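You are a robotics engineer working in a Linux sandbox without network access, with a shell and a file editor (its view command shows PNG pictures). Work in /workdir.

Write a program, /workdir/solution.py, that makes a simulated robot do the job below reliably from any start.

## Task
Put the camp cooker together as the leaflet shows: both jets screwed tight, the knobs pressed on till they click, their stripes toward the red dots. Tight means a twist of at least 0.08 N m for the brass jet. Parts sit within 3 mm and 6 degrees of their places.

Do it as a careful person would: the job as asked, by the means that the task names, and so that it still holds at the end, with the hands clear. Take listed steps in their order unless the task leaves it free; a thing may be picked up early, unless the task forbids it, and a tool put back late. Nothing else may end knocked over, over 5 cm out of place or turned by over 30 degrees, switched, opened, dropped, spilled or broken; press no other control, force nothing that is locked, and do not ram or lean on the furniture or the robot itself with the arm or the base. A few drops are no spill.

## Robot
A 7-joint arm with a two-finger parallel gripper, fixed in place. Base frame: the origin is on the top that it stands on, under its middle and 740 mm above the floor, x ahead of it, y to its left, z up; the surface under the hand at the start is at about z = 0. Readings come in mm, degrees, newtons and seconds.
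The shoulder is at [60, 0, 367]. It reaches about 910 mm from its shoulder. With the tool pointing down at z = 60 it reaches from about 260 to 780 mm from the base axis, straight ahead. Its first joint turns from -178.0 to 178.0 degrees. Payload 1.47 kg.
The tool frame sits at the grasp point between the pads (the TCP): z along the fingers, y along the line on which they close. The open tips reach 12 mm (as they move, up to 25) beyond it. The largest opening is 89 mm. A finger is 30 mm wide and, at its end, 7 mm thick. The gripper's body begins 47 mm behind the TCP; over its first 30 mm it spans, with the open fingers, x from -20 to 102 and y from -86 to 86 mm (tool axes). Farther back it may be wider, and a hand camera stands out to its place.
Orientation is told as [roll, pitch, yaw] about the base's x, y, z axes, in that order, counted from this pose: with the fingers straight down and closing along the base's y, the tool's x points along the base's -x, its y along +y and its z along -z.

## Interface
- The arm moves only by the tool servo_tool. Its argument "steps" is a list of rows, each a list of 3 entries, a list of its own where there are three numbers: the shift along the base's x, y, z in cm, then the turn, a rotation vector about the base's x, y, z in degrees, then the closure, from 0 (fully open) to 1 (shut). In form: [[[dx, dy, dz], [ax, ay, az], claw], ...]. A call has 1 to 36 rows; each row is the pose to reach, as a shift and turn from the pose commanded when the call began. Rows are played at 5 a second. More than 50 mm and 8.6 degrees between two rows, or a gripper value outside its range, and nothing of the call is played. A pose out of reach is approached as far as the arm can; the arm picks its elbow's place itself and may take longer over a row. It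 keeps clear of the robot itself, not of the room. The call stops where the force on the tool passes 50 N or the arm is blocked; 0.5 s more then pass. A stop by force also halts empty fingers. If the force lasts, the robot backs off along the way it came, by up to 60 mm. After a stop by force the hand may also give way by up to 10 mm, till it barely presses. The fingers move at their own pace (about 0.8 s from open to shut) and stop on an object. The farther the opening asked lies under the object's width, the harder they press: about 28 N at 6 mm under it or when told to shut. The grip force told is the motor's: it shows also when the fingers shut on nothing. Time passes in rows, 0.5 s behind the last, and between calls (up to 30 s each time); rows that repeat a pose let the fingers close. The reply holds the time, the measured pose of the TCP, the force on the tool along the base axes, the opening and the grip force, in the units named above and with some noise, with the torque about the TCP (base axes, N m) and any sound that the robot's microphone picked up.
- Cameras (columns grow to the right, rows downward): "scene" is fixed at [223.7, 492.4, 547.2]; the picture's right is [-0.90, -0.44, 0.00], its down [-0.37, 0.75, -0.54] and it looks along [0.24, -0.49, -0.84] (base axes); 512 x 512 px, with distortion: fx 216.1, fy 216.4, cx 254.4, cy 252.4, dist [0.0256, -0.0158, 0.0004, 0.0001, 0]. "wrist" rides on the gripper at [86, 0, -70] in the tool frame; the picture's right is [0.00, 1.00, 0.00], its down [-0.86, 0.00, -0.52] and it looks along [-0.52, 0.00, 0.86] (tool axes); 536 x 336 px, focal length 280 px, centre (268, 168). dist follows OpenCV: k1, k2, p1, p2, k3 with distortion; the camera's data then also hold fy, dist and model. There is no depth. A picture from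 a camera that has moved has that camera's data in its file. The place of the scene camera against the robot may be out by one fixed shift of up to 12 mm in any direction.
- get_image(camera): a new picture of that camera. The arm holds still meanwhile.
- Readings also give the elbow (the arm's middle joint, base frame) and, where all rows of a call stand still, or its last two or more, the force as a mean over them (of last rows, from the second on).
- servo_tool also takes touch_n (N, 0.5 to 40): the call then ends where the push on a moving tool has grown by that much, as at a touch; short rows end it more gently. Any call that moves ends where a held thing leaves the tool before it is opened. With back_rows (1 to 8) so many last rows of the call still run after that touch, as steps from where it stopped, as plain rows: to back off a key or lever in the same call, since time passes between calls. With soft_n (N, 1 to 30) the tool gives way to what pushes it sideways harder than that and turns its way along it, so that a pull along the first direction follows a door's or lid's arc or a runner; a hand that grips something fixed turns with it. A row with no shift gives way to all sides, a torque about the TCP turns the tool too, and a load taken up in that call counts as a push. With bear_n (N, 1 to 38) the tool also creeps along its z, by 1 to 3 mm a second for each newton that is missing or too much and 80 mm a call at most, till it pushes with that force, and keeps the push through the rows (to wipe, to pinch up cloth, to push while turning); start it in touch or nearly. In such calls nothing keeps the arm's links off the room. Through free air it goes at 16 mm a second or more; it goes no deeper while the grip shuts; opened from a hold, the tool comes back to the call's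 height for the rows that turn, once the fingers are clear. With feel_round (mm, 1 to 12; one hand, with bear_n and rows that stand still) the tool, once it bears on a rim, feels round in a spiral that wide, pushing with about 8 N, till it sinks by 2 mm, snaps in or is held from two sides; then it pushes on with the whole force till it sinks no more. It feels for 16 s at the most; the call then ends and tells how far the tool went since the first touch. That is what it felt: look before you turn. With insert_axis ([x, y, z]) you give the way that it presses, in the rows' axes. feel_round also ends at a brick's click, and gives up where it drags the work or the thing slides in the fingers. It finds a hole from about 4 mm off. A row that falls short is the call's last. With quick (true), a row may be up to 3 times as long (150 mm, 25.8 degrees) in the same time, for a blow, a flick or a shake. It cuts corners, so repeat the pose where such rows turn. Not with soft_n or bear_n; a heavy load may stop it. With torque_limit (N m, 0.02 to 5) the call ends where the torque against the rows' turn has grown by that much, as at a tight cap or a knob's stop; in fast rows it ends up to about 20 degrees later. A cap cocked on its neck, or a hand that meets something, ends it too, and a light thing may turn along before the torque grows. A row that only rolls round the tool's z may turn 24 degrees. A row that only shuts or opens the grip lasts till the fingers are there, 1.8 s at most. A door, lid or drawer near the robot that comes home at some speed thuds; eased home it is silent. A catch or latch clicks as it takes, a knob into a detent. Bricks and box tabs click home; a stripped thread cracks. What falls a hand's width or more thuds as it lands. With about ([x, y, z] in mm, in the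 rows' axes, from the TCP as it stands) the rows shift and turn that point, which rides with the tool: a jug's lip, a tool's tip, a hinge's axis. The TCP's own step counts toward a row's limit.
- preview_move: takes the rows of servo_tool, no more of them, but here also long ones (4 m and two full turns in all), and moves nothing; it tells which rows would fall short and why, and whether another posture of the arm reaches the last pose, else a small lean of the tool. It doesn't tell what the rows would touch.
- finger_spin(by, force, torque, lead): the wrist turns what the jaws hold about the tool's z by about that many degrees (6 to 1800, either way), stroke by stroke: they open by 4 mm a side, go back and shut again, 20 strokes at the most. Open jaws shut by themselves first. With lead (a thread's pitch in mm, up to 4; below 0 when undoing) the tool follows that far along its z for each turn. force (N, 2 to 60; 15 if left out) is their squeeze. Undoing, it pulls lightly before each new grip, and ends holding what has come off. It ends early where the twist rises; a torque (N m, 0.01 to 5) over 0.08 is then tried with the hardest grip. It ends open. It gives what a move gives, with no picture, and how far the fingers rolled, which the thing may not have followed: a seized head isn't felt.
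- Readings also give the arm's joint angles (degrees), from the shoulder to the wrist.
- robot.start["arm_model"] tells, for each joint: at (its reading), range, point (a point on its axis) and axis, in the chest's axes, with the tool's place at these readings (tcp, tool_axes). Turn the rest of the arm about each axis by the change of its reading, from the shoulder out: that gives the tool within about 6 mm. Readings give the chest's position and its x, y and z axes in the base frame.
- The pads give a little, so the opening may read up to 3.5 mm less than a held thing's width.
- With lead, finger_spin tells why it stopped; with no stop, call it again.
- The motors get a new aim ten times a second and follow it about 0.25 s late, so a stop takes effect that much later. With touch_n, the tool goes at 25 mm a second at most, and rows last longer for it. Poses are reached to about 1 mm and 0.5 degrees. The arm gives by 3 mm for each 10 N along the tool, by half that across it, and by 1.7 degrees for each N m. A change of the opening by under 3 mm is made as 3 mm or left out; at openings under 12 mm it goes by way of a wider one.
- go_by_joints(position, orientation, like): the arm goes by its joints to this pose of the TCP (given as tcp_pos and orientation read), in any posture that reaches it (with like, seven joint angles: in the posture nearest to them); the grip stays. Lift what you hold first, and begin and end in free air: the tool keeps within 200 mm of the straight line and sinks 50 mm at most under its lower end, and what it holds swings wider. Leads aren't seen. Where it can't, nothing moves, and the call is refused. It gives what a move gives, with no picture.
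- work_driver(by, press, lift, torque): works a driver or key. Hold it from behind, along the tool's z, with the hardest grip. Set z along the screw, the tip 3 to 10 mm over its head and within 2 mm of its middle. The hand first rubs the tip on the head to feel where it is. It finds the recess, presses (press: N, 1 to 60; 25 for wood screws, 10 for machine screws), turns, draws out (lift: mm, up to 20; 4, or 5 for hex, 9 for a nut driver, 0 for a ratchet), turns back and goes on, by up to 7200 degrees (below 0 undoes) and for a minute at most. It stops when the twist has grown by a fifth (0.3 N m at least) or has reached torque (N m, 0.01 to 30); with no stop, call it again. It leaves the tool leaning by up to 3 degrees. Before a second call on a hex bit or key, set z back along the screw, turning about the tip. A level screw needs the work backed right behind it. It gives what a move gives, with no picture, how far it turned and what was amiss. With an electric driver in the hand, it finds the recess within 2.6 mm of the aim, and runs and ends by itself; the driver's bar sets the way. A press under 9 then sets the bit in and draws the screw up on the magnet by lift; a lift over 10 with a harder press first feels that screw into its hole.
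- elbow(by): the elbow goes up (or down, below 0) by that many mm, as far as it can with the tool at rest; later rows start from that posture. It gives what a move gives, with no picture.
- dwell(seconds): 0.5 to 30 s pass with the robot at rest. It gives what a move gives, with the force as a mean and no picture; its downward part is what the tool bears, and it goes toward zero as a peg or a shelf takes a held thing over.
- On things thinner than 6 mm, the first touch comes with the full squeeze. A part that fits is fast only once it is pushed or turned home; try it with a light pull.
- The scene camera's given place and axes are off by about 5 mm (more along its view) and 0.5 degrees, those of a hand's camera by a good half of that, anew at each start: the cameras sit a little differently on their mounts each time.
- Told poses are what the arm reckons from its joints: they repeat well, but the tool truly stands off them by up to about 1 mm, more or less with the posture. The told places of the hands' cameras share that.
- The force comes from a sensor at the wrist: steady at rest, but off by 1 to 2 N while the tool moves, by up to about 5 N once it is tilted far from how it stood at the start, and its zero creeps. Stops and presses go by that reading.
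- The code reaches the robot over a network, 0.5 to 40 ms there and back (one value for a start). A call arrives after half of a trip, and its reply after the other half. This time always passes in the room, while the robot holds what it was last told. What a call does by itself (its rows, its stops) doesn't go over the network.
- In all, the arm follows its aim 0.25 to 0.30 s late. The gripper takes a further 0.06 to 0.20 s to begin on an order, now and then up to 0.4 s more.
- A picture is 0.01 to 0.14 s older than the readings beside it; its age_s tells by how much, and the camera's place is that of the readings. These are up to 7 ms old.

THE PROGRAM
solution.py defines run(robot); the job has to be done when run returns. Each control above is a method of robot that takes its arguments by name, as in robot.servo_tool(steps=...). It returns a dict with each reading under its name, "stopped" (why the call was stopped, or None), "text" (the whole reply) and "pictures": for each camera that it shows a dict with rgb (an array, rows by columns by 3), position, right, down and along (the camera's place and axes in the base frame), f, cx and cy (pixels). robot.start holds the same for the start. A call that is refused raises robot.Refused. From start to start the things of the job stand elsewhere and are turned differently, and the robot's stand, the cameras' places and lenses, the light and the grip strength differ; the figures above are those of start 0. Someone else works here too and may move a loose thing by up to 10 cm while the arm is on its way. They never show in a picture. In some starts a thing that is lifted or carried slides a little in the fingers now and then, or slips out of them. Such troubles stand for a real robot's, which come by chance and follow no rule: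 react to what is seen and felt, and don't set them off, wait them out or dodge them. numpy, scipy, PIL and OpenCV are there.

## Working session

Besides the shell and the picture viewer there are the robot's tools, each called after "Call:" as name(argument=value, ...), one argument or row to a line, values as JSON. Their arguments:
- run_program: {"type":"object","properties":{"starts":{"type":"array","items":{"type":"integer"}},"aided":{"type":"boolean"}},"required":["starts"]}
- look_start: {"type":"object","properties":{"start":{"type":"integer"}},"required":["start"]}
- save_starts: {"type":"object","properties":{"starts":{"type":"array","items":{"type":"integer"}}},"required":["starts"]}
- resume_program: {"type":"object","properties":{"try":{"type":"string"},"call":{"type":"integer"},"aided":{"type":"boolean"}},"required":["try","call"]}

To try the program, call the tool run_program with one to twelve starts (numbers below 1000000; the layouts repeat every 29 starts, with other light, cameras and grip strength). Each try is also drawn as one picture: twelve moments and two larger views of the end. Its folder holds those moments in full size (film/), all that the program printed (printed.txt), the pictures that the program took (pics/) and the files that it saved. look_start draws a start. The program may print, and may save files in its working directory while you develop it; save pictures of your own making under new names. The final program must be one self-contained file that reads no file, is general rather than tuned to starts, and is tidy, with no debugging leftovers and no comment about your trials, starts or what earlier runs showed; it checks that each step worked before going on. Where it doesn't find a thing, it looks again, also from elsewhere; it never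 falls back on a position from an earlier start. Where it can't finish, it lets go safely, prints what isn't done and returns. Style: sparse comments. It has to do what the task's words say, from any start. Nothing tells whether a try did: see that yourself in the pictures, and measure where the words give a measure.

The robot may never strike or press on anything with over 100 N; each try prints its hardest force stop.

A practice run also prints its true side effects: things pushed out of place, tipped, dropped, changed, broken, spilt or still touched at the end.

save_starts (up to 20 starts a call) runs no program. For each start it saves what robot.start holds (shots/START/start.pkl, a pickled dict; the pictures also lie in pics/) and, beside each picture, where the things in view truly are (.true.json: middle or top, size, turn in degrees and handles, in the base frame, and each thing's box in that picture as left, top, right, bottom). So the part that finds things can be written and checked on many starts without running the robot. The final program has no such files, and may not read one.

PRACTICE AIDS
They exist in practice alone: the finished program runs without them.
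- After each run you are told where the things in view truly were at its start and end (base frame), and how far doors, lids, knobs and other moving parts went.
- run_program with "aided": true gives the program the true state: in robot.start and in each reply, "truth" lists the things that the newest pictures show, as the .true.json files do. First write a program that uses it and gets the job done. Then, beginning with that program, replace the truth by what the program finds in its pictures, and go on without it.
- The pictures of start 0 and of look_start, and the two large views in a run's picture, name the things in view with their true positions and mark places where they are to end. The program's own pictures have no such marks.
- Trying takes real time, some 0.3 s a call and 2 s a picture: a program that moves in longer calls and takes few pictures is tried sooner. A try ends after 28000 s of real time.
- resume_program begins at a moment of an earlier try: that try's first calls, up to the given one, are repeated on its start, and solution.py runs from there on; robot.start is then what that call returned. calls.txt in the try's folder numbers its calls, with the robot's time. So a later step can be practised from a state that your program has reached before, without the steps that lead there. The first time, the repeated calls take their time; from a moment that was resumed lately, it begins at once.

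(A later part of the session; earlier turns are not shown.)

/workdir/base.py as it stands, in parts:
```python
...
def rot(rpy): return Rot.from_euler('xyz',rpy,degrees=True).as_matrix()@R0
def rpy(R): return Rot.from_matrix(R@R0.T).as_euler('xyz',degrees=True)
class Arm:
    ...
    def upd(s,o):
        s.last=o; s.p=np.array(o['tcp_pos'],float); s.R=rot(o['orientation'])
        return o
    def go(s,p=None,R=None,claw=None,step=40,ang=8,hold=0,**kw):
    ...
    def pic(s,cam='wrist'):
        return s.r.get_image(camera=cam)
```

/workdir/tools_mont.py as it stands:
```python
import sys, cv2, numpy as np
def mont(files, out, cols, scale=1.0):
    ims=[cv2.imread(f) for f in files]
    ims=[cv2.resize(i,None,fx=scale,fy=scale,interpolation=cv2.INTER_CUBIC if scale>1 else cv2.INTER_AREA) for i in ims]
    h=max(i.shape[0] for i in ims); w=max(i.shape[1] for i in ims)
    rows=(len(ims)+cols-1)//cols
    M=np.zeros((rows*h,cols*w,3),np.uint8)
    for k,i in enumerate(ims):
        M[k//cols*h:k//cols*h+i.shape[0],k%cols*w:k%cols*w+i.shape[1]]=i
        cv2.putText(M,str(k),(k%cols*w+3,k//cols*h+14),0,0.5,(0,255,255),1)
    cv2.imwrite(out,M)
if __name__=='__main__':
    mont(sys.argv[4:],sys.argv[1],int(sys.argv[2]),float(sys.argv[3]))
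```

View /workdir/v/a.png

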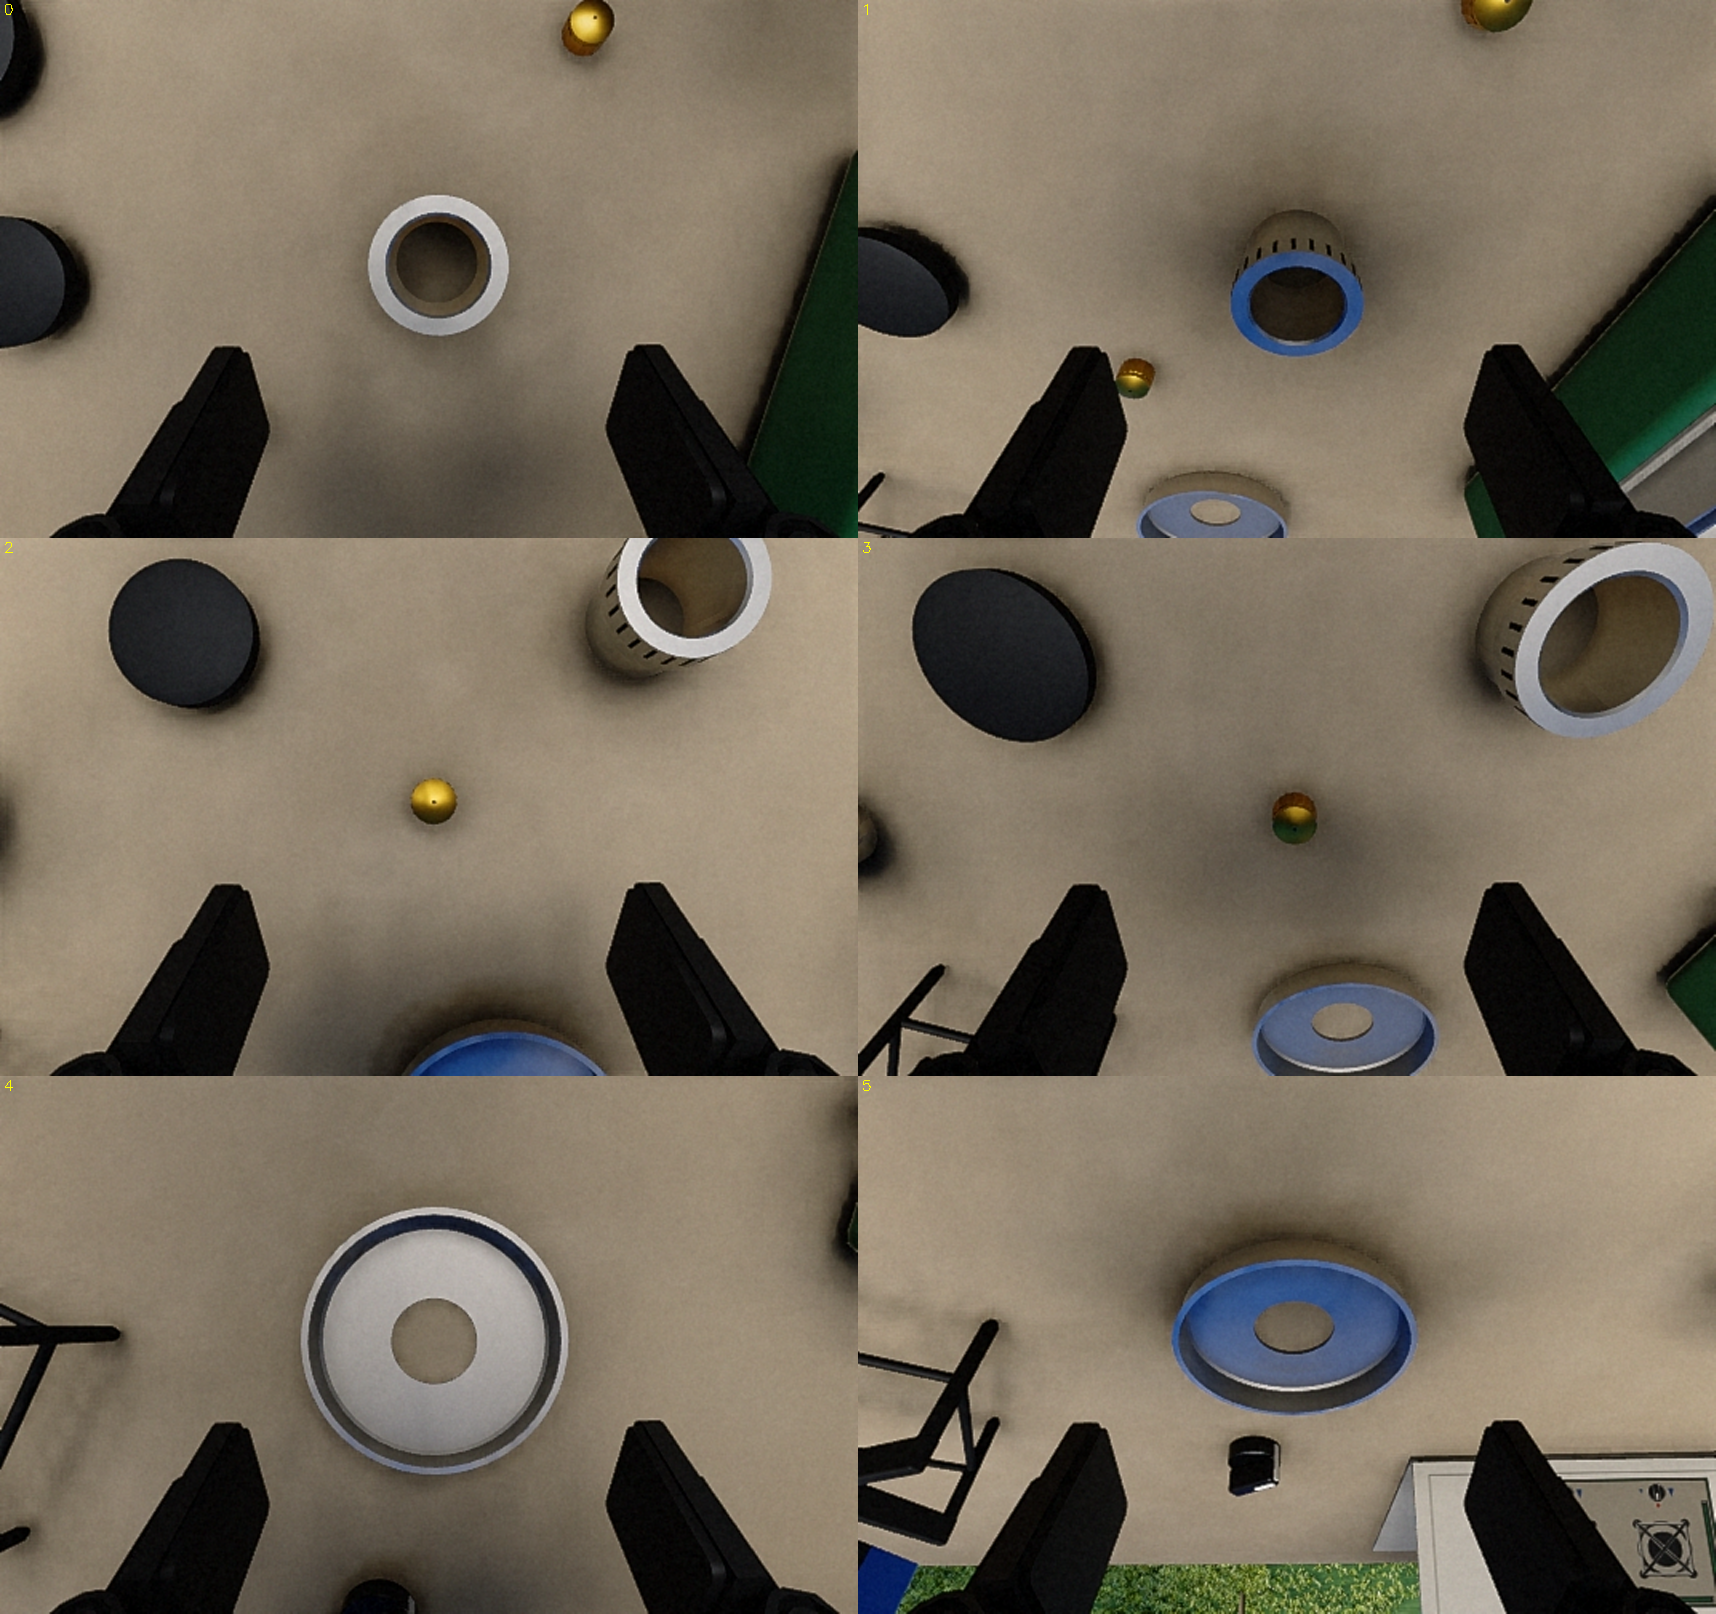

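View /workdir/v/b.png

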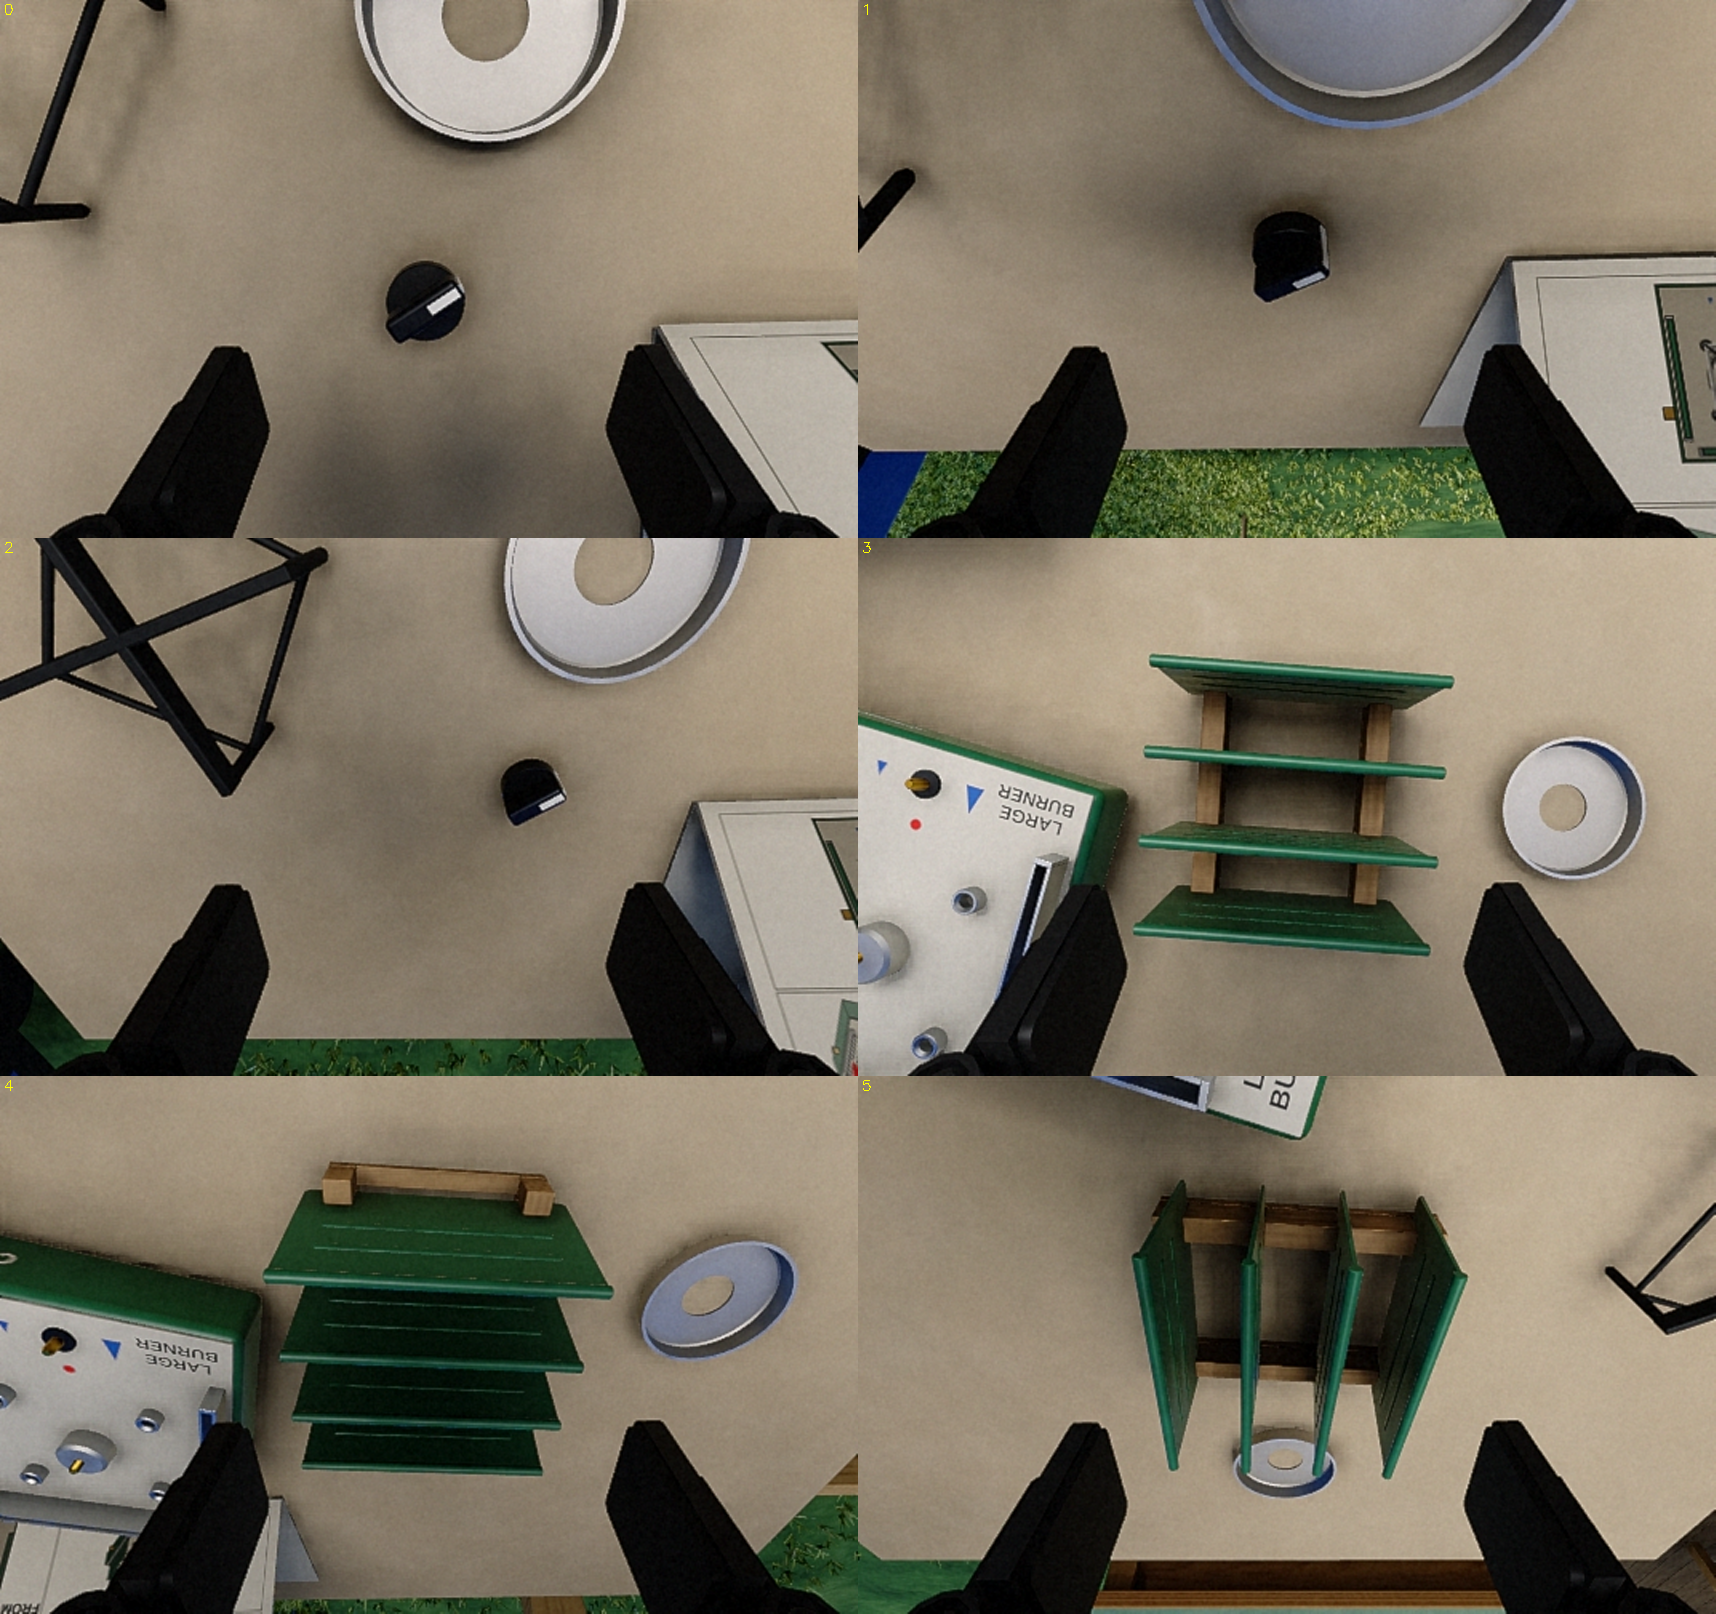

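```bash
cd /workdir; cat > kin.py <<'E'
import numpy as np,pickle
from scipy.spatial.transform import Rotation as Rot
def fk(m,q,all=False):
    R=np.eye(3);t=np.zeros(3);P=[];A=[]
    for a,p,u,v in zip(m['at'],m['point'],m['axis'],q):
        p=np.array(p);u=np.array(u)/np.linalg.norm(u)
        P.append(R@p+t);A.append(R@u)
        Q=Rot.from_rotvec(u*np.radians(v-a)).as_matrix()
        t=R@(p-Q@p)+t;R=R@Q
    tcp=R@np.array(m['tcp'])+t+[0,0,367];T=R@np.array(m['tool_axes']).T
    return (tcp,T,np.array(P)+[0,0,367],np.array(A)) if all else (tcp,T)
E
python3 - <<'E'
from kin import *
import json
np.set_printoptions(precision=2,suppress=True,linewidth=150)
for s in (0,1,5):
    m=pickle.load(open(f'/workdir/shots/{s}/start.pkl','rb'))['arm_model']
    for x in fk(m,[0]*7,True): print(x)
import matplotlib
E
python3 - <<'E'
import json,numpy as np,collections,pickle
D=collections.defaultdict(list)
for s in range(20):
    t=json.load(open(f'/workdir/shots/{s}/pics/000_scene.true.json'))['things']
    for x in t: D[x['name']].append(x['centre']+x['size']+[x['yaw'],x['tilt']])
    print(s,pickle.load(open(f'/workdir/shots/{s}/start.pkl','rb'))['joint angles'],[(x['centre'][:2],x['yaw']) for x in t if 'shield' in x['name']][:1])
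for k,v in D.items():
    v=np.array(v); r=np.hypot(v[:,0]-60,v[:,1]); print(k,len(v),v.min(0),v.max(0),r.min().round(),r.max().round())
E
pip list 2>/dev/null | head -50
```

```text
[ -40.78   -0.03 1249.36]
[[-1. -0.  0.]
 [ 0. -1. -0.]
 [ 0. -0.  1.]]
[[  60.      0.    367.  ]
 [  60.      0.    367.  ]
 [  59.98    0.    660.02]
 [ 112.54   -0.01  660.04]
 [  35.12    0.03 1002.56]
 [  35.12    0.03 1002.56]
 [ -40.86   -0.02 1099.56]]
[[ 0.  0.  1.]
 [ 0.  1.  0.]
 [-0. -0.  1.]
 [ 0.  1.  0.]
 [ 0. -0.  1.]
 [ 0.  1.  0.]
 [ 0. -0.  1.]]
[ -40.96    0.03 1249.33]
[[-1.  0.  0.]
 [-0. -1. -0.]
 [ 0. -0.  1.]]
[[  60.      0.    367.  ]
 [  60.      0.    367.  ]
 [  59.97    0.01  660.01]
 [ 112.46    0.1   660.  ]
 [  35.      0.07 1002.54]
 [  35.      0.07 1002.54]
 [ -41.      0.06 1099.53]]
[[ 0.  0.  1.]
 [ 0.  1.  0.]
 [ 0.  0.  1.]
 [ 0.  1.  0.]
 [ 0. -0.  1.]
 [ 0.  1. -0.]
 [ 0. -0.  1.]]
[ -41.06   -0.07 1249.4 ]
[[-1.  0. -0.]
 [ 0. -1.  0.]
 [-0. -0.  1.]]
[[  60.      0.    367.  ]
 [  60.      0.    367.  ]
 [  59.92    0.01  660.05]
 [ 112.47    0.04  660.06]
 [  34.92   -0.   1002.61]
 [  34.92   -0.   1002.61]
 [ -41.02   -0.02 1099.6 ]]
[[ 0.  0.  1.]
 [ 0.  1.  0.]
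 [-0.  0.  1.]
 [ 0.  1.  0.]
 [-0. -0.  1.]
 [ 0.  1.  0.]
 [-0.  0.  1.]]
0 [-49.0, -18.9, 9.8, 146.2, 4.0, 52.4, 137.8] [([400.0, 400.0], -80.0)]
1 [98.6, -34.3, -86.0, 116.0, -36.5, 71.0, -153.0] [([244.0, 368.0], -94.0)]
2 [-39.1, -11.0, 9.9, 130.1, 2.2, 60.8, 149.7] [([394.0, 342.0], -87.0)]
3 [64.6, 48.9, -92.4, 117.9, 51.8, 73.7, 131.5] [([370.0, 492.0], -88.0)]
4 [82.9, 59.8, -109.6, 128.6, 54.9, 85.0, 130.4] [([364.0, 471.0], -88.0)]
5 [-49.5, 3.2, 1.3, 111.3, 0.0, 65.2, 131.5] [([344.0, 358.0], -107.0)]
6 [-49.4, -5.7, 3.1, 123.9, 0.3, 61.7, 133.6] [([327.0, 334.0], -58.0)]
7 [82.1, 61.2, -111.2, 127.3, 54.8, 87.6, 130.1] [([242.0, 502.0], -80.0)]
8 [79.4, -50.5, -53.9, 130.5, -38.7, 86.2, -138.7] [([329.0, 390.0], -102.0)]
9 [41.1, 3.0, 5.7, 108.1, -0.3, 68.9, -133.0] [([272.0, 376.0], -69.0)]
10 [4.7, 6.3, 22.5, 120.6, -3.0, 53.5, -151.3] [([362.0, 260.0], -88.0)]
11 [54.8, -26.3, -47.6, 137.9, -21.8, 62.3, -159.3] [([291.0, 426.0], -87.0)]
12 [-48.3, -25.4, 4.9, 140.0, 2.2, 65.2, 135.1] [([302.0, 429.0], -79.0)]
13 [46.2, 0.8, 6.2, 121.0, -0.1, 58.2, -127.5] [([283.0, 486.0], -108.0)]
14 [-58.0, 1.0, 0.6, 117.3, 0.0, 61.7, 122.5] [([333.0, 310.0], -90.0)]
15 [-50.0, -10.8, 6.6, 140.0, 1.6, 50.7, 135.5] [([291.0, 283.0], -98.0)]
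16 [72.1, -26.0, -63.8, 132.4, -26.3, 62.4, -156.2] [([360.0, 366.0], -101.0)]
17 [73.0, -14.3, -44.1, 129.9, -11.4, 60.9, -144.6] [([383.0, 436.0], -110.0)]
18 [-55.1, -29.1, 19.4, 145.3, 10.5, 62.8, 137.2] [([397.0, 444.0], -70.0)]
19 [41.6, -4.0, 6.5, 123.3, 0.5, 60.7, -132.3] [([377.0, 384.0], -79.0)]
cooker case 20 [ 267.  -26.   39.  356.  210.   77. -107.    0.] [377. 206.  39. 356. 210.  77.  92.   0.] 207.0 349.0
drip dish 40 [ -16. -311.    7.   89.   89.   14. -175.    0.] [593. 657.   7.  89.  89.  14. 116.   0.] 282.0 749.0
large burner ring 20 [  61. -547.   17.   54.   53.   34. -173.    0.] [ 509. -142.   17.   54.   53.   34.  175.    0.] 180.0 689.0
large burner cap 20 [ 135. -459.    8.   58.   58.   15. -173.    0.] [ 522. -140.    8.   58.   58.   15.  179.    0.] 171.0 556.0
pan support 40 [  62. -444.   31.   90.   90.   62. -146.    0.] [607. 506.  31.  90.  90.  62. 178.   0.] 273.0 638.0
small burner ring 20 [  83. -467.   17.   44.   43.   34. -173.    0.] [566.  31.  17.  44.  43.  34. 169.   0.] 191.0 627.0
small burner cap 20 [  43. -380.    8.   48.   48.   15. -176.    0.] [621. -56.   8.  48.  48.  15. 169.   0.] 231.0 569.0
wind shield 80 [ 242.  260.   49.  140.    6.   85. -110.    2.] [524. 524.  49. 140.   6.  85. -58.   2.] 365.0 666.0
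brass jet 18 [ 108. -424.    7.   16.   16.   13. -156.    0.] [536. 120.   7.  16.  16.  13. 174.   0.] 156.0 564.0
gas knob 33 [  10. -550.   13.   30.   30.   25. -134.    0.] [554. 126.  13.  30.  30.  25. 174.   0.] 148.0 640.0
cooker leaflet 4 [582.  11. 133. 420. 193. 265. -96.   0.] [653. 223. 133. 420. 193. 265. -89.   0.] 568.0 604.0
shield rack 3 [330. 263.  13. 114. 154.  26. -88.   0.] [438. 398.  13. 114. 154.  26. -69.   0.] 448.0 547.0Traceback (most recent call last):
  File "<stdin>", line 7, in <module>
ModuleNotFoundError: No module named 'matplotlib'
```

```bash
cd /workdir; python3 - <<'E'
import json,numpy as np,cv2
tiles=[]
for s in range(20):
    T={}
    for c in ('scene','wrist'):
        for x in json.load(open(f'/workdir/shots/{s}/pics/000_{c}.true.json'))['things']: T[(x['name'],tuple(x['centre']))]=x
    im=np.full((270,440,3),255,np.uint8); k=0.31
    P=lambda x,y:(int(220-y*k),int(240-x*k))
    cv2.circle(im,P(60,0),int(200*k),(200,200,200)); cv2.circle(im,P(60,0),int(720*k),(200,200,200)); cv2.circle(im,P(60,0),int(63*k),(0,0,0))
    for x in T.values():
        n=x['name'];c=x['centre'];sz=x['size'];a=np.radians(x['yaw'])
        col={'jet':(0,160,255),'knob':(255,0,0),'cap':(0,0,0),'ring':(150,150,150),'dish':(255,150,0)}.get(n.split()[-1])
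        if col: cv2.circle(im,P(*c[:2]),max(3,int(sz[0]/2*k)),col,-1)
        else:
            R=np.array([[np.cos(a),-np.sin(a)],[np.sin(a),np.cos(a)]])
            pts=[P(*(c[:2]+R@[i*sz[0]/2,j*sz[1]/2])) for i,j in((1,1),(1,-1),(-1,-1),(-1,1))]
            cv2.polylines(im,[np.array(pts)],True,(0,120,0))
    cv2.putText(im,str(s),(3,15),0,.5,(0,0,255)); im[:,0]=0; im[0]=0
    tiles.append(im)
cv2.imwrite('v/a.png',np.vstack([np.hstack(tiles[i:i+4]) for i in range(0,20,4)]))
E
python3 tools_mont.py v/b.png 4 0.9 $(for i in $(seq 12 19); do echo shots/$i/pics/000_scene.png; done)
```

```text
(no output)
```

View /workdir/v/a.png

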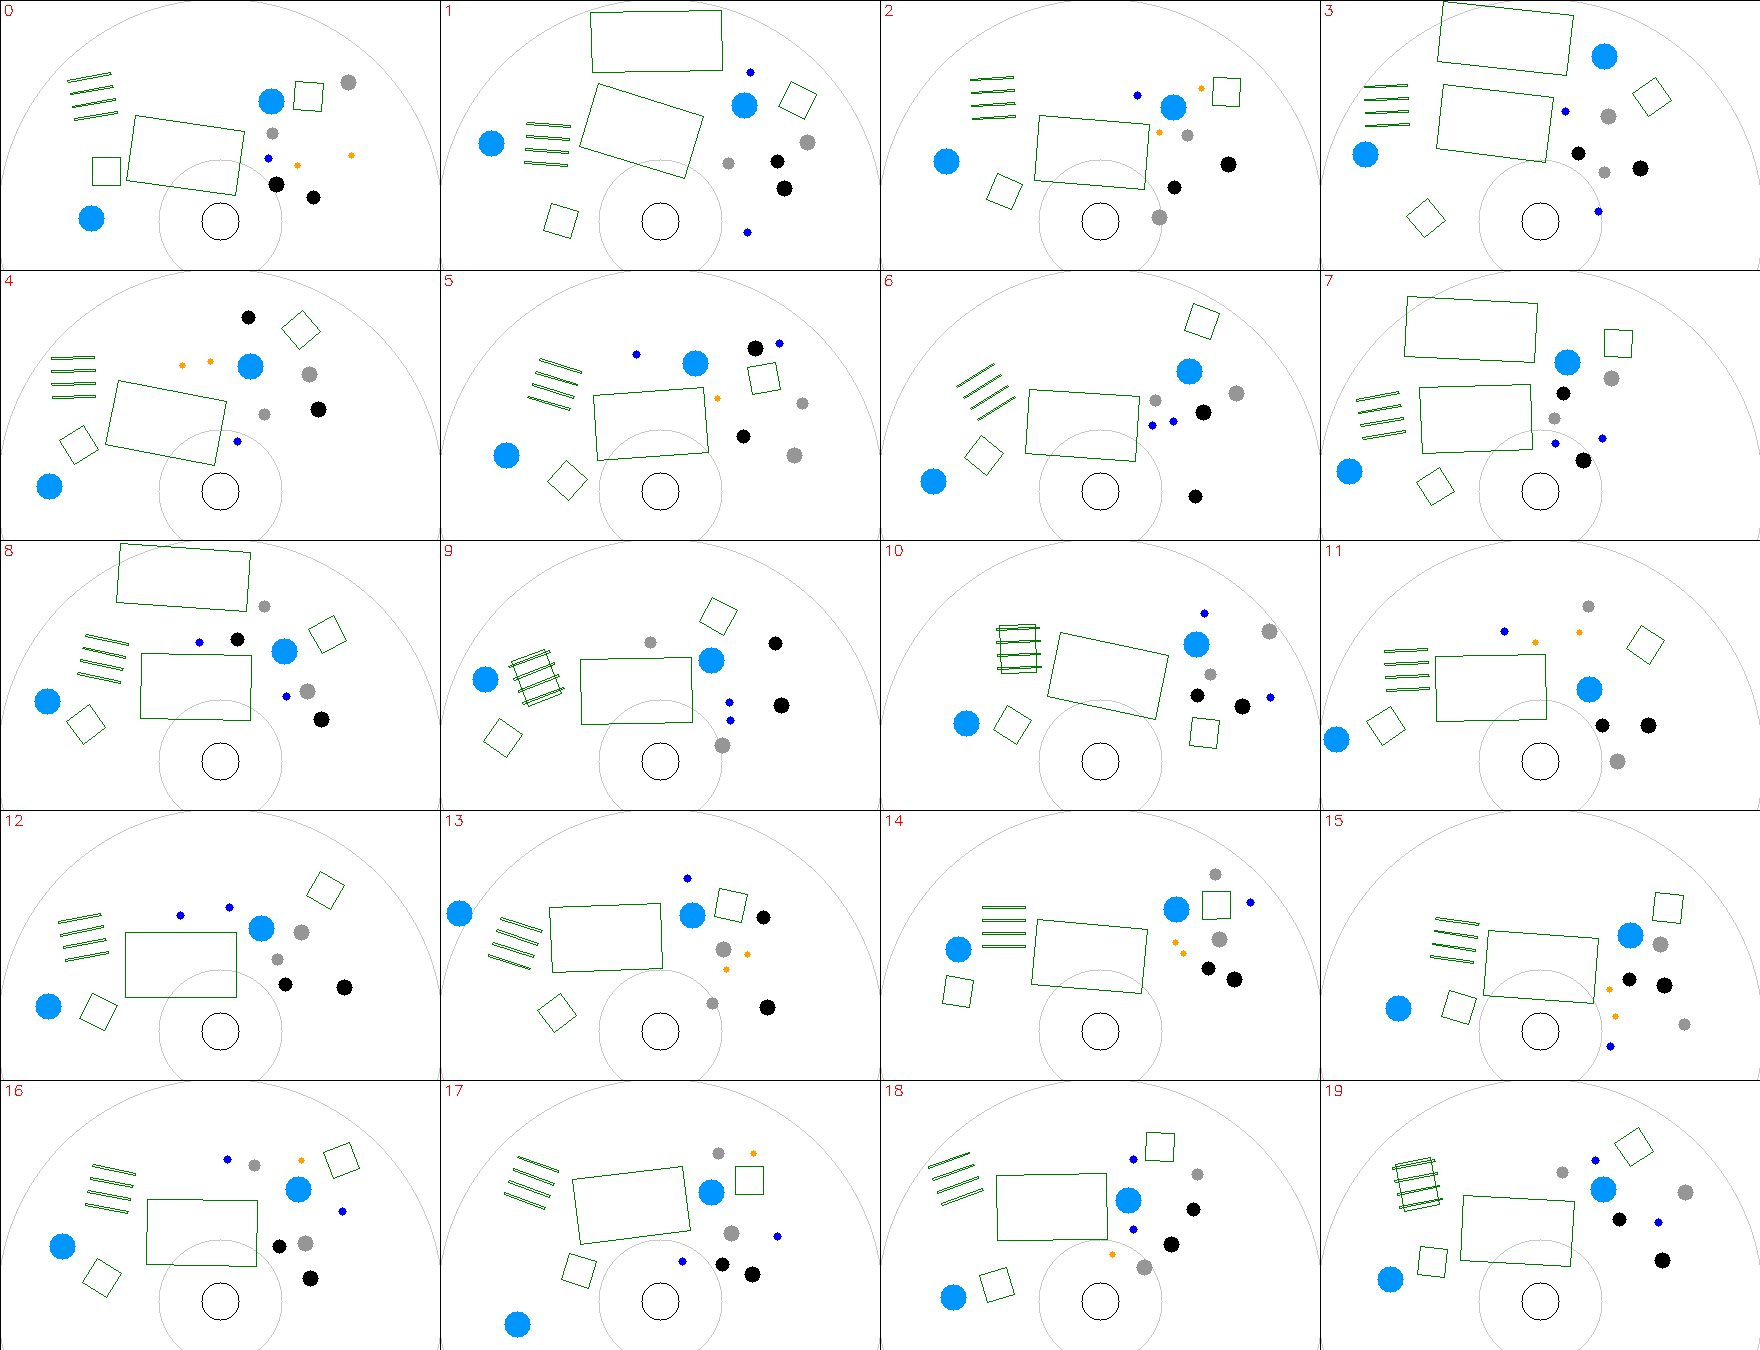

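View /workdir/v/b.png

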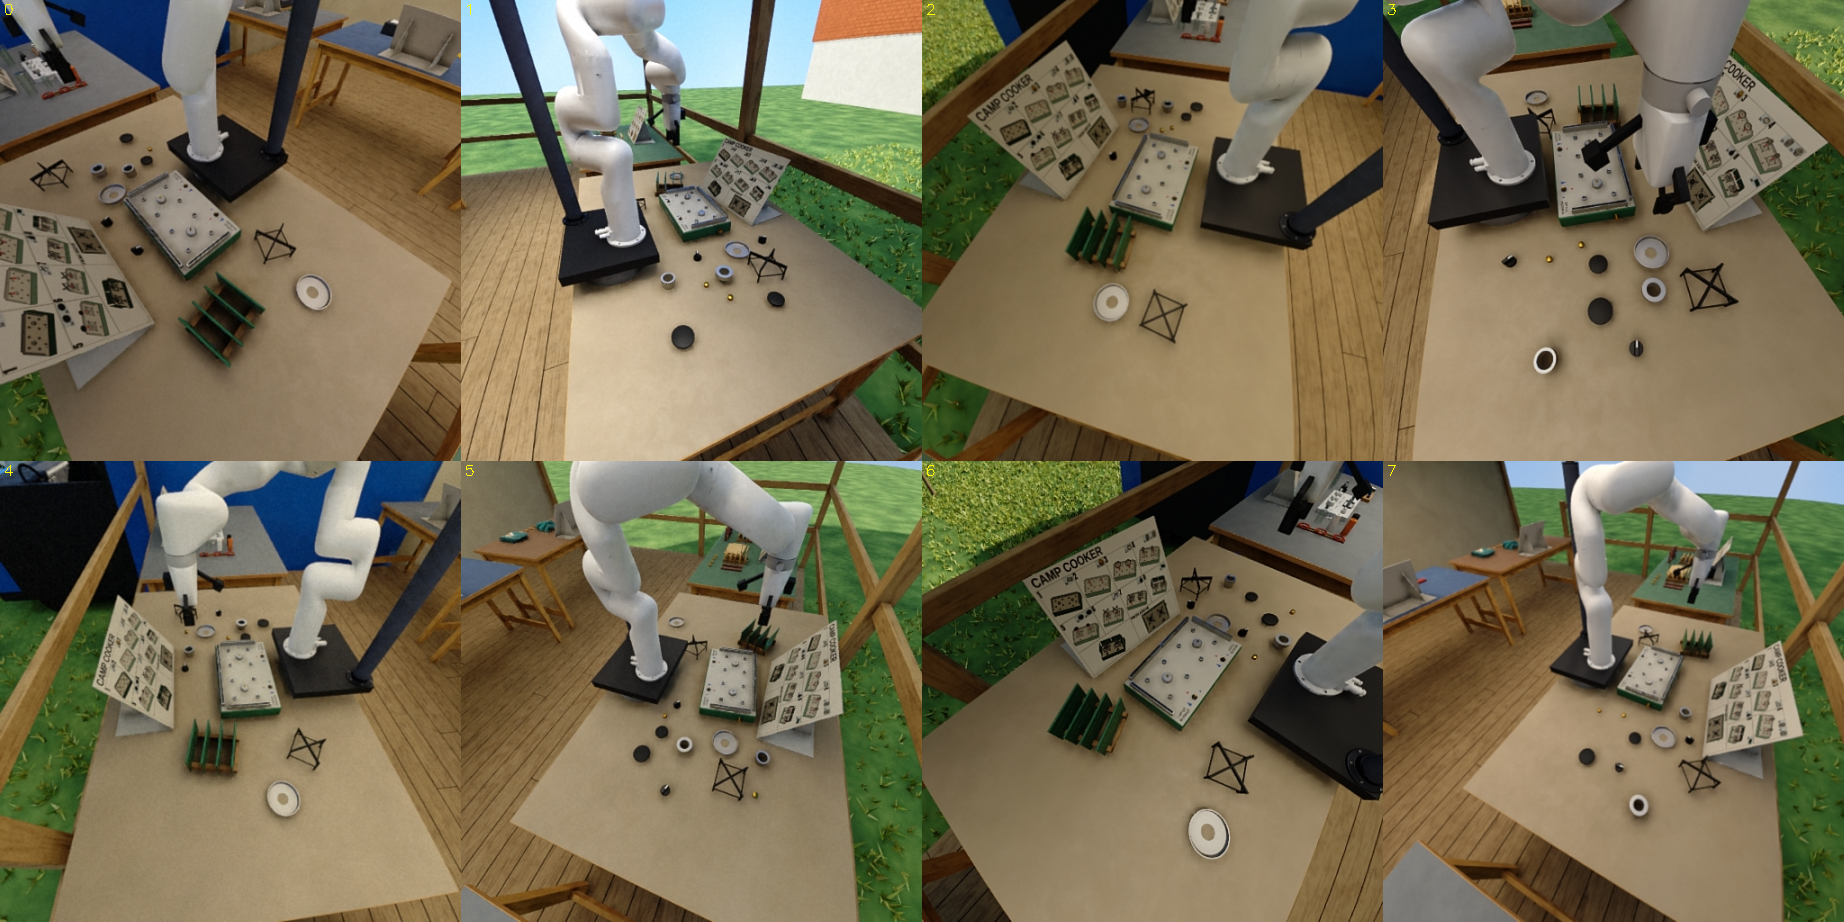

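```bash
cd /workdir; cat > exp1.py <<'E'
def run(robot):
    A=Arm(robot)
    A.go([420,100,380])
    o=A.upd(robot.go_by_joints(position=[400,0,380],orientation=[0,0,180],like=[0,-20,0,120,0,80,0])); print(o['text'])
    def prev(p,R):
        d=np.array(p)-A.p; w=Rot.from_matrix(R@A.R.T).as_rotvec(degrees=True)
        d1=d.copy(); d1[2]=150-A.p[2]
        o=robot.preview_move(steps=[[list(d1/10),list(w),0.6],[list(d/10),list(w),0.6]])
        print(p,np.round(rpy(R)),{k:v for k,v in o.items() if k!='truth'})
    for p in ([260,0,25],[240,0,25],[220,0,25],[200,0,25],[188,-72,25],[211,-39,25],[182,80,90],[170,0,90],[61,-190,40],[780,0,25],[800,0,25]):
        az=np.degrees(np.arctan2(p[1],p[0]-60))
        prev(p,rot([0,0,180+az]))
    for y in (90,135,60,30):
        prev([211,-39,25],rot([0,0,y]))
        prev([300,-39,25],rot([0,0,y]))
    A.pic()
    A.go([300,0,300]); A.pic()
    A.go([300,0,300],rot([0,0,180])); 
    A.go([200,-250,300],rot([0,0,120])); A.pic()
    A.go([60,-300,300],rot([0,0,90])); A.pic()
    A.go([250,-300,400],rot([0,0,130]))
    sc=robot.start['pictures']['scene']; c=sc['position']+sc['along']*260
    print(c)
    for y,cl in ((180,0),(180,.8),(90,.8),(90,0),(135,.5)):
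        o=A.go(c+[0,0,-60],rot([0,0,y]),claw=cl,hold=6); print(o['text']); A.pic('scene'); A.pic()
E
cat base.py exp1.py > solution.py
```

```text
(no output)
```

Call:
run_program(
  starts=[17],
  aided=true,
)

```text
start 17: the program ran to its end; ended at 29 s after 45 calls; force stops 0; side effects: none; picture: runs/005_start17/film.png
truly, at the start (base frame, mm): cooker case middle [370.0, 92.0, 39.0], turned -83.0 degrees; drip dish middle [-16.0, 459.0, 7.0], turned 116.0 degrees; large burner ring middle [280.0, -230.0, 17.0], turned 5.0 degrees; large burner cap middle [147.0, -298.0, 8.0], turned -85.0 degrees; pan support middle [159.0, 262.0, 31.0], turned 73.0 degrees; drip dish middle [410.0, -167.0, 7.0], turned -88.0 degrees; small burner ring middle [537.0, -189.0, 17.0], turned 83.0 degrees; small burner cap middle [180.0, -201.0, 8.0], turned -43.0 degrees; pan support middle [450.0, -290.0, 31.0], turned -90.0 degrees; wind shield middle [383.0, 436.0, 49.0], turned -110.0 degrees; wind shield middle [423.0, 421.0, 49.0], turned -110.0 degrees; wind shield middle [462.0, 407.0, 49.0], turned -110.0 degrees; wind shield middle [502.0, 393.0, 49.0], turned -110.0 degrees; gas knob middle [190.0, -71.0, 13.0], turned -35.0 degrees; brass jet middle [536.0, -302.0, 7.0], turned 17.0 degrees; gas knob middle [269.0, -379.0, 13.0], turned -25.0 degrees
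truly, at the end (base frame, mm): cooker case middle [370.0, 92.0, 39.0], turned -83.0 degrees; large burner ring middle [280.0, -230.0, 17.0], turned 5.0 degrees; large burner cap middle [147.0, -298.0, 8.0], turned -85.0 degrees; pan support middle [159.0, 262.0, 31.0], turned 73.0 degrees; drip dish middle [410.0, -167.0, 7.0], turned -88.0 degrees; small burner ring middle [537.0, -189.0, 17.0], turned 83.0 degrees; small burner cap middle [180.0, -201.0, 8.0], turned -43.0 degrees; pan support middle [450.0, -290.0, 31.0], turned -90.0 degrees; wind shield middle [383.0, 436.0, 49.0], turned -110.0 degrees; wind shield middle [423.0, 421.0, 49.0], turned -110.0 degrees; wind shield middle [462.0, 407.0, 49.0], turned -110.0 degrees; wind shield middle [502.0, 393.0, 49.0], turned -110.0 degrees; brass jet middle [163.0, -133.0, 7.0], turned -56.0 degrees; gas knob middle [190.0, -71.0, 13.0], turned -35.0 degrees; brass jet middle [536.0, -302.0, 7.0], turned 17.0 degrees; gas knob middle [269.0, -379.0, 13.0], turned -25.0 degrees
e last pose from here; it does with the tool turned by [-8.0, 13.0, 0.0] degrees about the base axes)', 'pictures': {}}
[300, -39, 25] [ 0.  0. 30.] {'stopped': None, 'text': 'every row is in reach', 'every row is in reach': '', 'pictures': {}}
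[ 346.118 -337.088  505.476]
t: 17.6
tcp_pos: [347.1, -337.4, 445.8]
orientation: [-0.2, -0.1, 180.0]
wrist_force: [0.0, -0.1, -0.1]
mean force: [0.06, -0.13, -0.01]
wrist_torque: [0.01, 0.0, 0.0]
width: 88.8
finger_force: 0.0
joint angles: [-10.5, -8.5, -35.9, 104.7, -4.9, 82.3, -45.4]
elbow: [52.8, -30.0, 663.2]
joints allow a turn about the tool's z of: [220.0, -130.0]
chest position: [-0.1, -0.2, 367.1]
chest axes: [[1.0, 0.0, 0.0], [0.0, 1.0, 0.0], [0.0, 0.0, 1.0]]
t: 19.5
tcp_pos: [345.7, -336.8, 446.0]
orientation: [-0.1, -0.1, 180.0]
wrist_force: [-0.1, -0.2, 0.0]
mean force: [0.03, -0.18, -0.04]
wrist_torque: [0.02, -0.02, 0.0]
width: 17.6
finger_force: 0.1
joint angles: [-10.5, -8.8, -35.8, 105.0, -5.1, 82.3, -45.3]
elbow: [52.0, -29.8, 663.1]
joints allow a turn about the tool's z of: [220.0, -130.0]
chest position: [-0.1, -0.2, 367.1]
chest axes: [[1.0, 0.0, 0.0], [0.0, 1.0, 0.0], [0.0, 0.0, 1.0]]
t: 23.7
tcp_pos: [345.9, -337.1, 445.0]
orientation: [0.1, 0.1, 90.0]
wrist_force: [0.2, -0.2, -0.1]
mean force: [0.15, -0.23, -0.09]
wrist_torque: [0.03, 0.02, 0.0]
width: 17.6
finger_force: 0.1
joint angles: [-18.0, -8.2, -29.0, 105.3, -4.2, 81.9, 43.8]
elbow: [55.8, -25.0, 664.0]
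joints allow a turn about the tool's z of: [130.0, -220.0]
chest position: [-0.1, -0.2, 367.1]
chest axes: [[1.0, 0.0, 0.0], [0.0, 1.0, 0.0], [0.0, 0.0, 1.0]]
t: 25.6
tcp_pos: [345.9, -337.1, 445.0]
orientation: [0.1, 0.1, 90.0]
wrist_force: [0.2, -0.3, -0.2]
mean force: [0.12, -0.26, -0.13]
wrist_torque: [0.05, 0.02, 0.0]
width: 88.8
finger_force: 0.0
joint angles: [-18.0, -8.2, -29.0, 105.3, -4.2, 81.9, 43.8]
elbow: [55.0, -25.0, 664.0]
joints allow a turn about the tool's z of: [130.0, -220.0]
chest position: [-0.1, -0.2, 367.1]
chest axes: [[1.0, 0.0, 0.0], [0.0, 1.0, 0.0], [0.0, 0.0, 1.0]]
t: 28.6
tcp_pos: [347.0, -336.9, 445.8]
orientation: [0.1, 0.1, 134.9]
wrist_force: [0.2, -0.2, -0.1]
mean force: [0.18, -0.18, -0.06]
wrist_torque: [0.04, 0.03, -0.01]
width: 44.8
finger_force: 0.0
joint angles: [-15.1, -8.4, -31.6, 105.2, -4.5, 81.9, -0.7]
elbow: [53.9, -27.1, 663.0]
joints allow a turn about the tool's z of: [170.0, -220.0]
chest position: [-0.1, -0.2, 367.1]
chest axes: [[1.0, 0.0, 0.0], [0.0, 1.0, 0.0], [0.0, 0.0, 1.0]]
```

```bash
cd /workdir; head -33 runs/005_start17/printed.txt | cut -c1-520 | sed "s/'stopped': None, //; s/', '.*//"; P=runs/005_start17/pics; ls $P/*.png | tr '\n' ' '; python3 tools_mont.py v/a.png 3 1.2 $(ls $P/*scene.png | tail -5) ; python3 tools_mont.py v/b.png 3 1.1 $(ls $P/*wrist.png | tail -9)
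```

```text
t: 4.7
tcp_pos: [399.7, 0.1, 380.0]
orientation: [0.1, 0.0, 179.8]
wrist_force: [0.2, -0.2, -0.1]
wrist_torque: [0.02, 0.02, 0.0]
width: 88.8
finger_force: 0.1
joint angles: [0.3, -27.1, -0.2, 133.9, -0.2, 73.2, 0.4]
elbow: [-26.7, -1.0, 652.0]
chest position: [-0.1, -0.2, 367.1]
chest axes: [[1.0, 0.0, 0.0], [0.0, 1.0, 0.0], [0.0, 0.0, 1.0]]
[260, 0, 25] [  0.   0. 180.] {'text': 'every row is in reach
[240, 0, 25] [  0.   0. 180.] {'text': 'every row is in reach
[220, 0, 25] [  0.   0. 180.] {'text': 'would fall short: row 1, 2 (row 1: joint 2, 4 at its end (1 is at the shoulder); short by 9.0 mm and 0.0 degrees; another posture of the arm reaches the last pose)
[200, 0, 25] [  0.   0. 180.] {'text': 'would fall short: row 1, 2 (row 1: joint 2, 4 at its end (1 is at the shoulder); short by 28.0 mm and 0.0 degrees; another posture of the arm reaches the last pose)
[188, -72, 25] [  0.   0. 151.] {'text': 'would fall short: row 1, 2 (row 1: joint 2, 4 at its end (1 is at the shoulder); short by 25.0 mm and 2.0 degrees; another posture of the arm reaches the last pose)
[211, -39, 25] [  0.   0. 166.] {'text': 'would fall short: row 1, 2 (row 1: joint 2, 4 at its end (1 is at the shoulder); short by 12.0 mm and 1.0 degrees; another posture of the arm reaches the last pose)
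[182, 80, 90] [   0.    0. -147.] {'text': 'would fall short: row 1, 2 (row 1: joint 2, 4 at its end (1 is at the shoulder); short by 29.0 mm and 3.0 degrees; another posture of the arm reaches the last pose)
[170, 0, 90] [  0.   0. 180.] {'text': 'would fall short: row 1, 2 (row 1: joint 2, 4 at its end (1 is at the shoulder); short by 54.0 mm and 0.0 degrees; no clear posture reaches the last pose from here; it does with the tool turned by [-11.0, 11.0, 0.0] degrees about the base axes)
[61, -190, 40] [ 0.  0. 90.] {'text': "would fall short: row 1, 2 (row 1: the arm would meet the robot's body; short by 31.0 mm and 6.0 degrees; another posture of the arm reaches the last pose)", 'would fall short': "row 1, 2 (row 1: the arm would meet the robot's body; short by 31.0 mm and 6.0 degrees; another posture of the arm reaches the last pose)", 'pictures': {}}
[780, 0, 25] [  0.   0. 180.] {'text': 'every row is in reach
[800, 0, 25] [  0.   0. 180.] {'text': 'would fall short: row 1, 2 (row 1: the arm is stretched; short by 19.0 mm and 0.0 degrees; no clear posture reaches the last pose from here; it does with the tool turned by [0.0, -30.0, 0.0] degrees about the base axes)
[211, -39, 25] [ 0.  0. 90.] {'text': 'would fall short: row 1, 2 (row 1: joint 2, 4 at its end (1 is at the shoulder); short by 14.0 mm and 4.0 degrees; no clear posture reaches the last pose from here; it does with the tool turned by [-11.0, 11.0, 0.0] degrees about the base axes)
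[300, -39, 25] [ 0.  0. 90.] {'text': 'every row is in reach
[211, -39, 25] [  0.   0. 135.] {'text': 'would fall short: row 1, 2 (row 1: joint 2, 4 at its end (1 is at the shoulder); short by 13.0 mm and 2.0 degrees; another posture of the arm reaches the last pose)
[300, -39, 25] [  0.   0. 135.] {'text': 'every row is in reach
[211, -39, 25] [ 0.  0. 60.] {'text': 'would fall short: row 1, 2 (row 1: joint 2, 4 at its end (1 is at the shoulder); short by 14.0 mm and 5.0 degrees; no clear posture reaches the last pose from here; it does with the tool turned by [-13.0, 7.0, 0.0] degrees about the base axes)
[300, -39, 25] [ 0.  0. 60.] {'text': 'every row is in reach
[211, -39, 25] [ 0.  0. 30.] {'text': 'would fall short: row 1, 2 (row 1: joint 4, 7 at its end (1 is at the shoulder); short by 17.0 mm and 8.0 degrees; no clear posture reaches the last pose from here; it does with the tool turned by [-8.0, 13.0, 0.0] degrees about the base axes)
[300, -39, 25] [ 0.  0. 30.] {'text': 'every row is in reach
[ 346.118 -337.088  505.476]
t: 17.6
tcp_pos: [347.1, -337.4, 445.8]
runs/005_start17/pics/000_scene.png runs/005_start17/pics/000_wrist.png runs/005_start17/pics/022_wrist.png runs/005_start17/pics/025_wrist.png runs/005_start17/pics/028_wrist.png runs/005_start17/pics/030_wrist.png runs/005_start17/pics/034_scene.png runs/005_start17/pics/035_wrist.png runs/005_start17/pics/037_scene.png runs/005_start17/pics/038_wrist.png runs/005_start17/pics/040_scene.png runs/005_start17/pics/041_wrist.png runs/005_start17/pics/043_scene.png runs/005_start17/pics/044_wrist.png runs/005_start17/pics/046_scene.png runs/005_start17/pics/047_wrist.png 
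```

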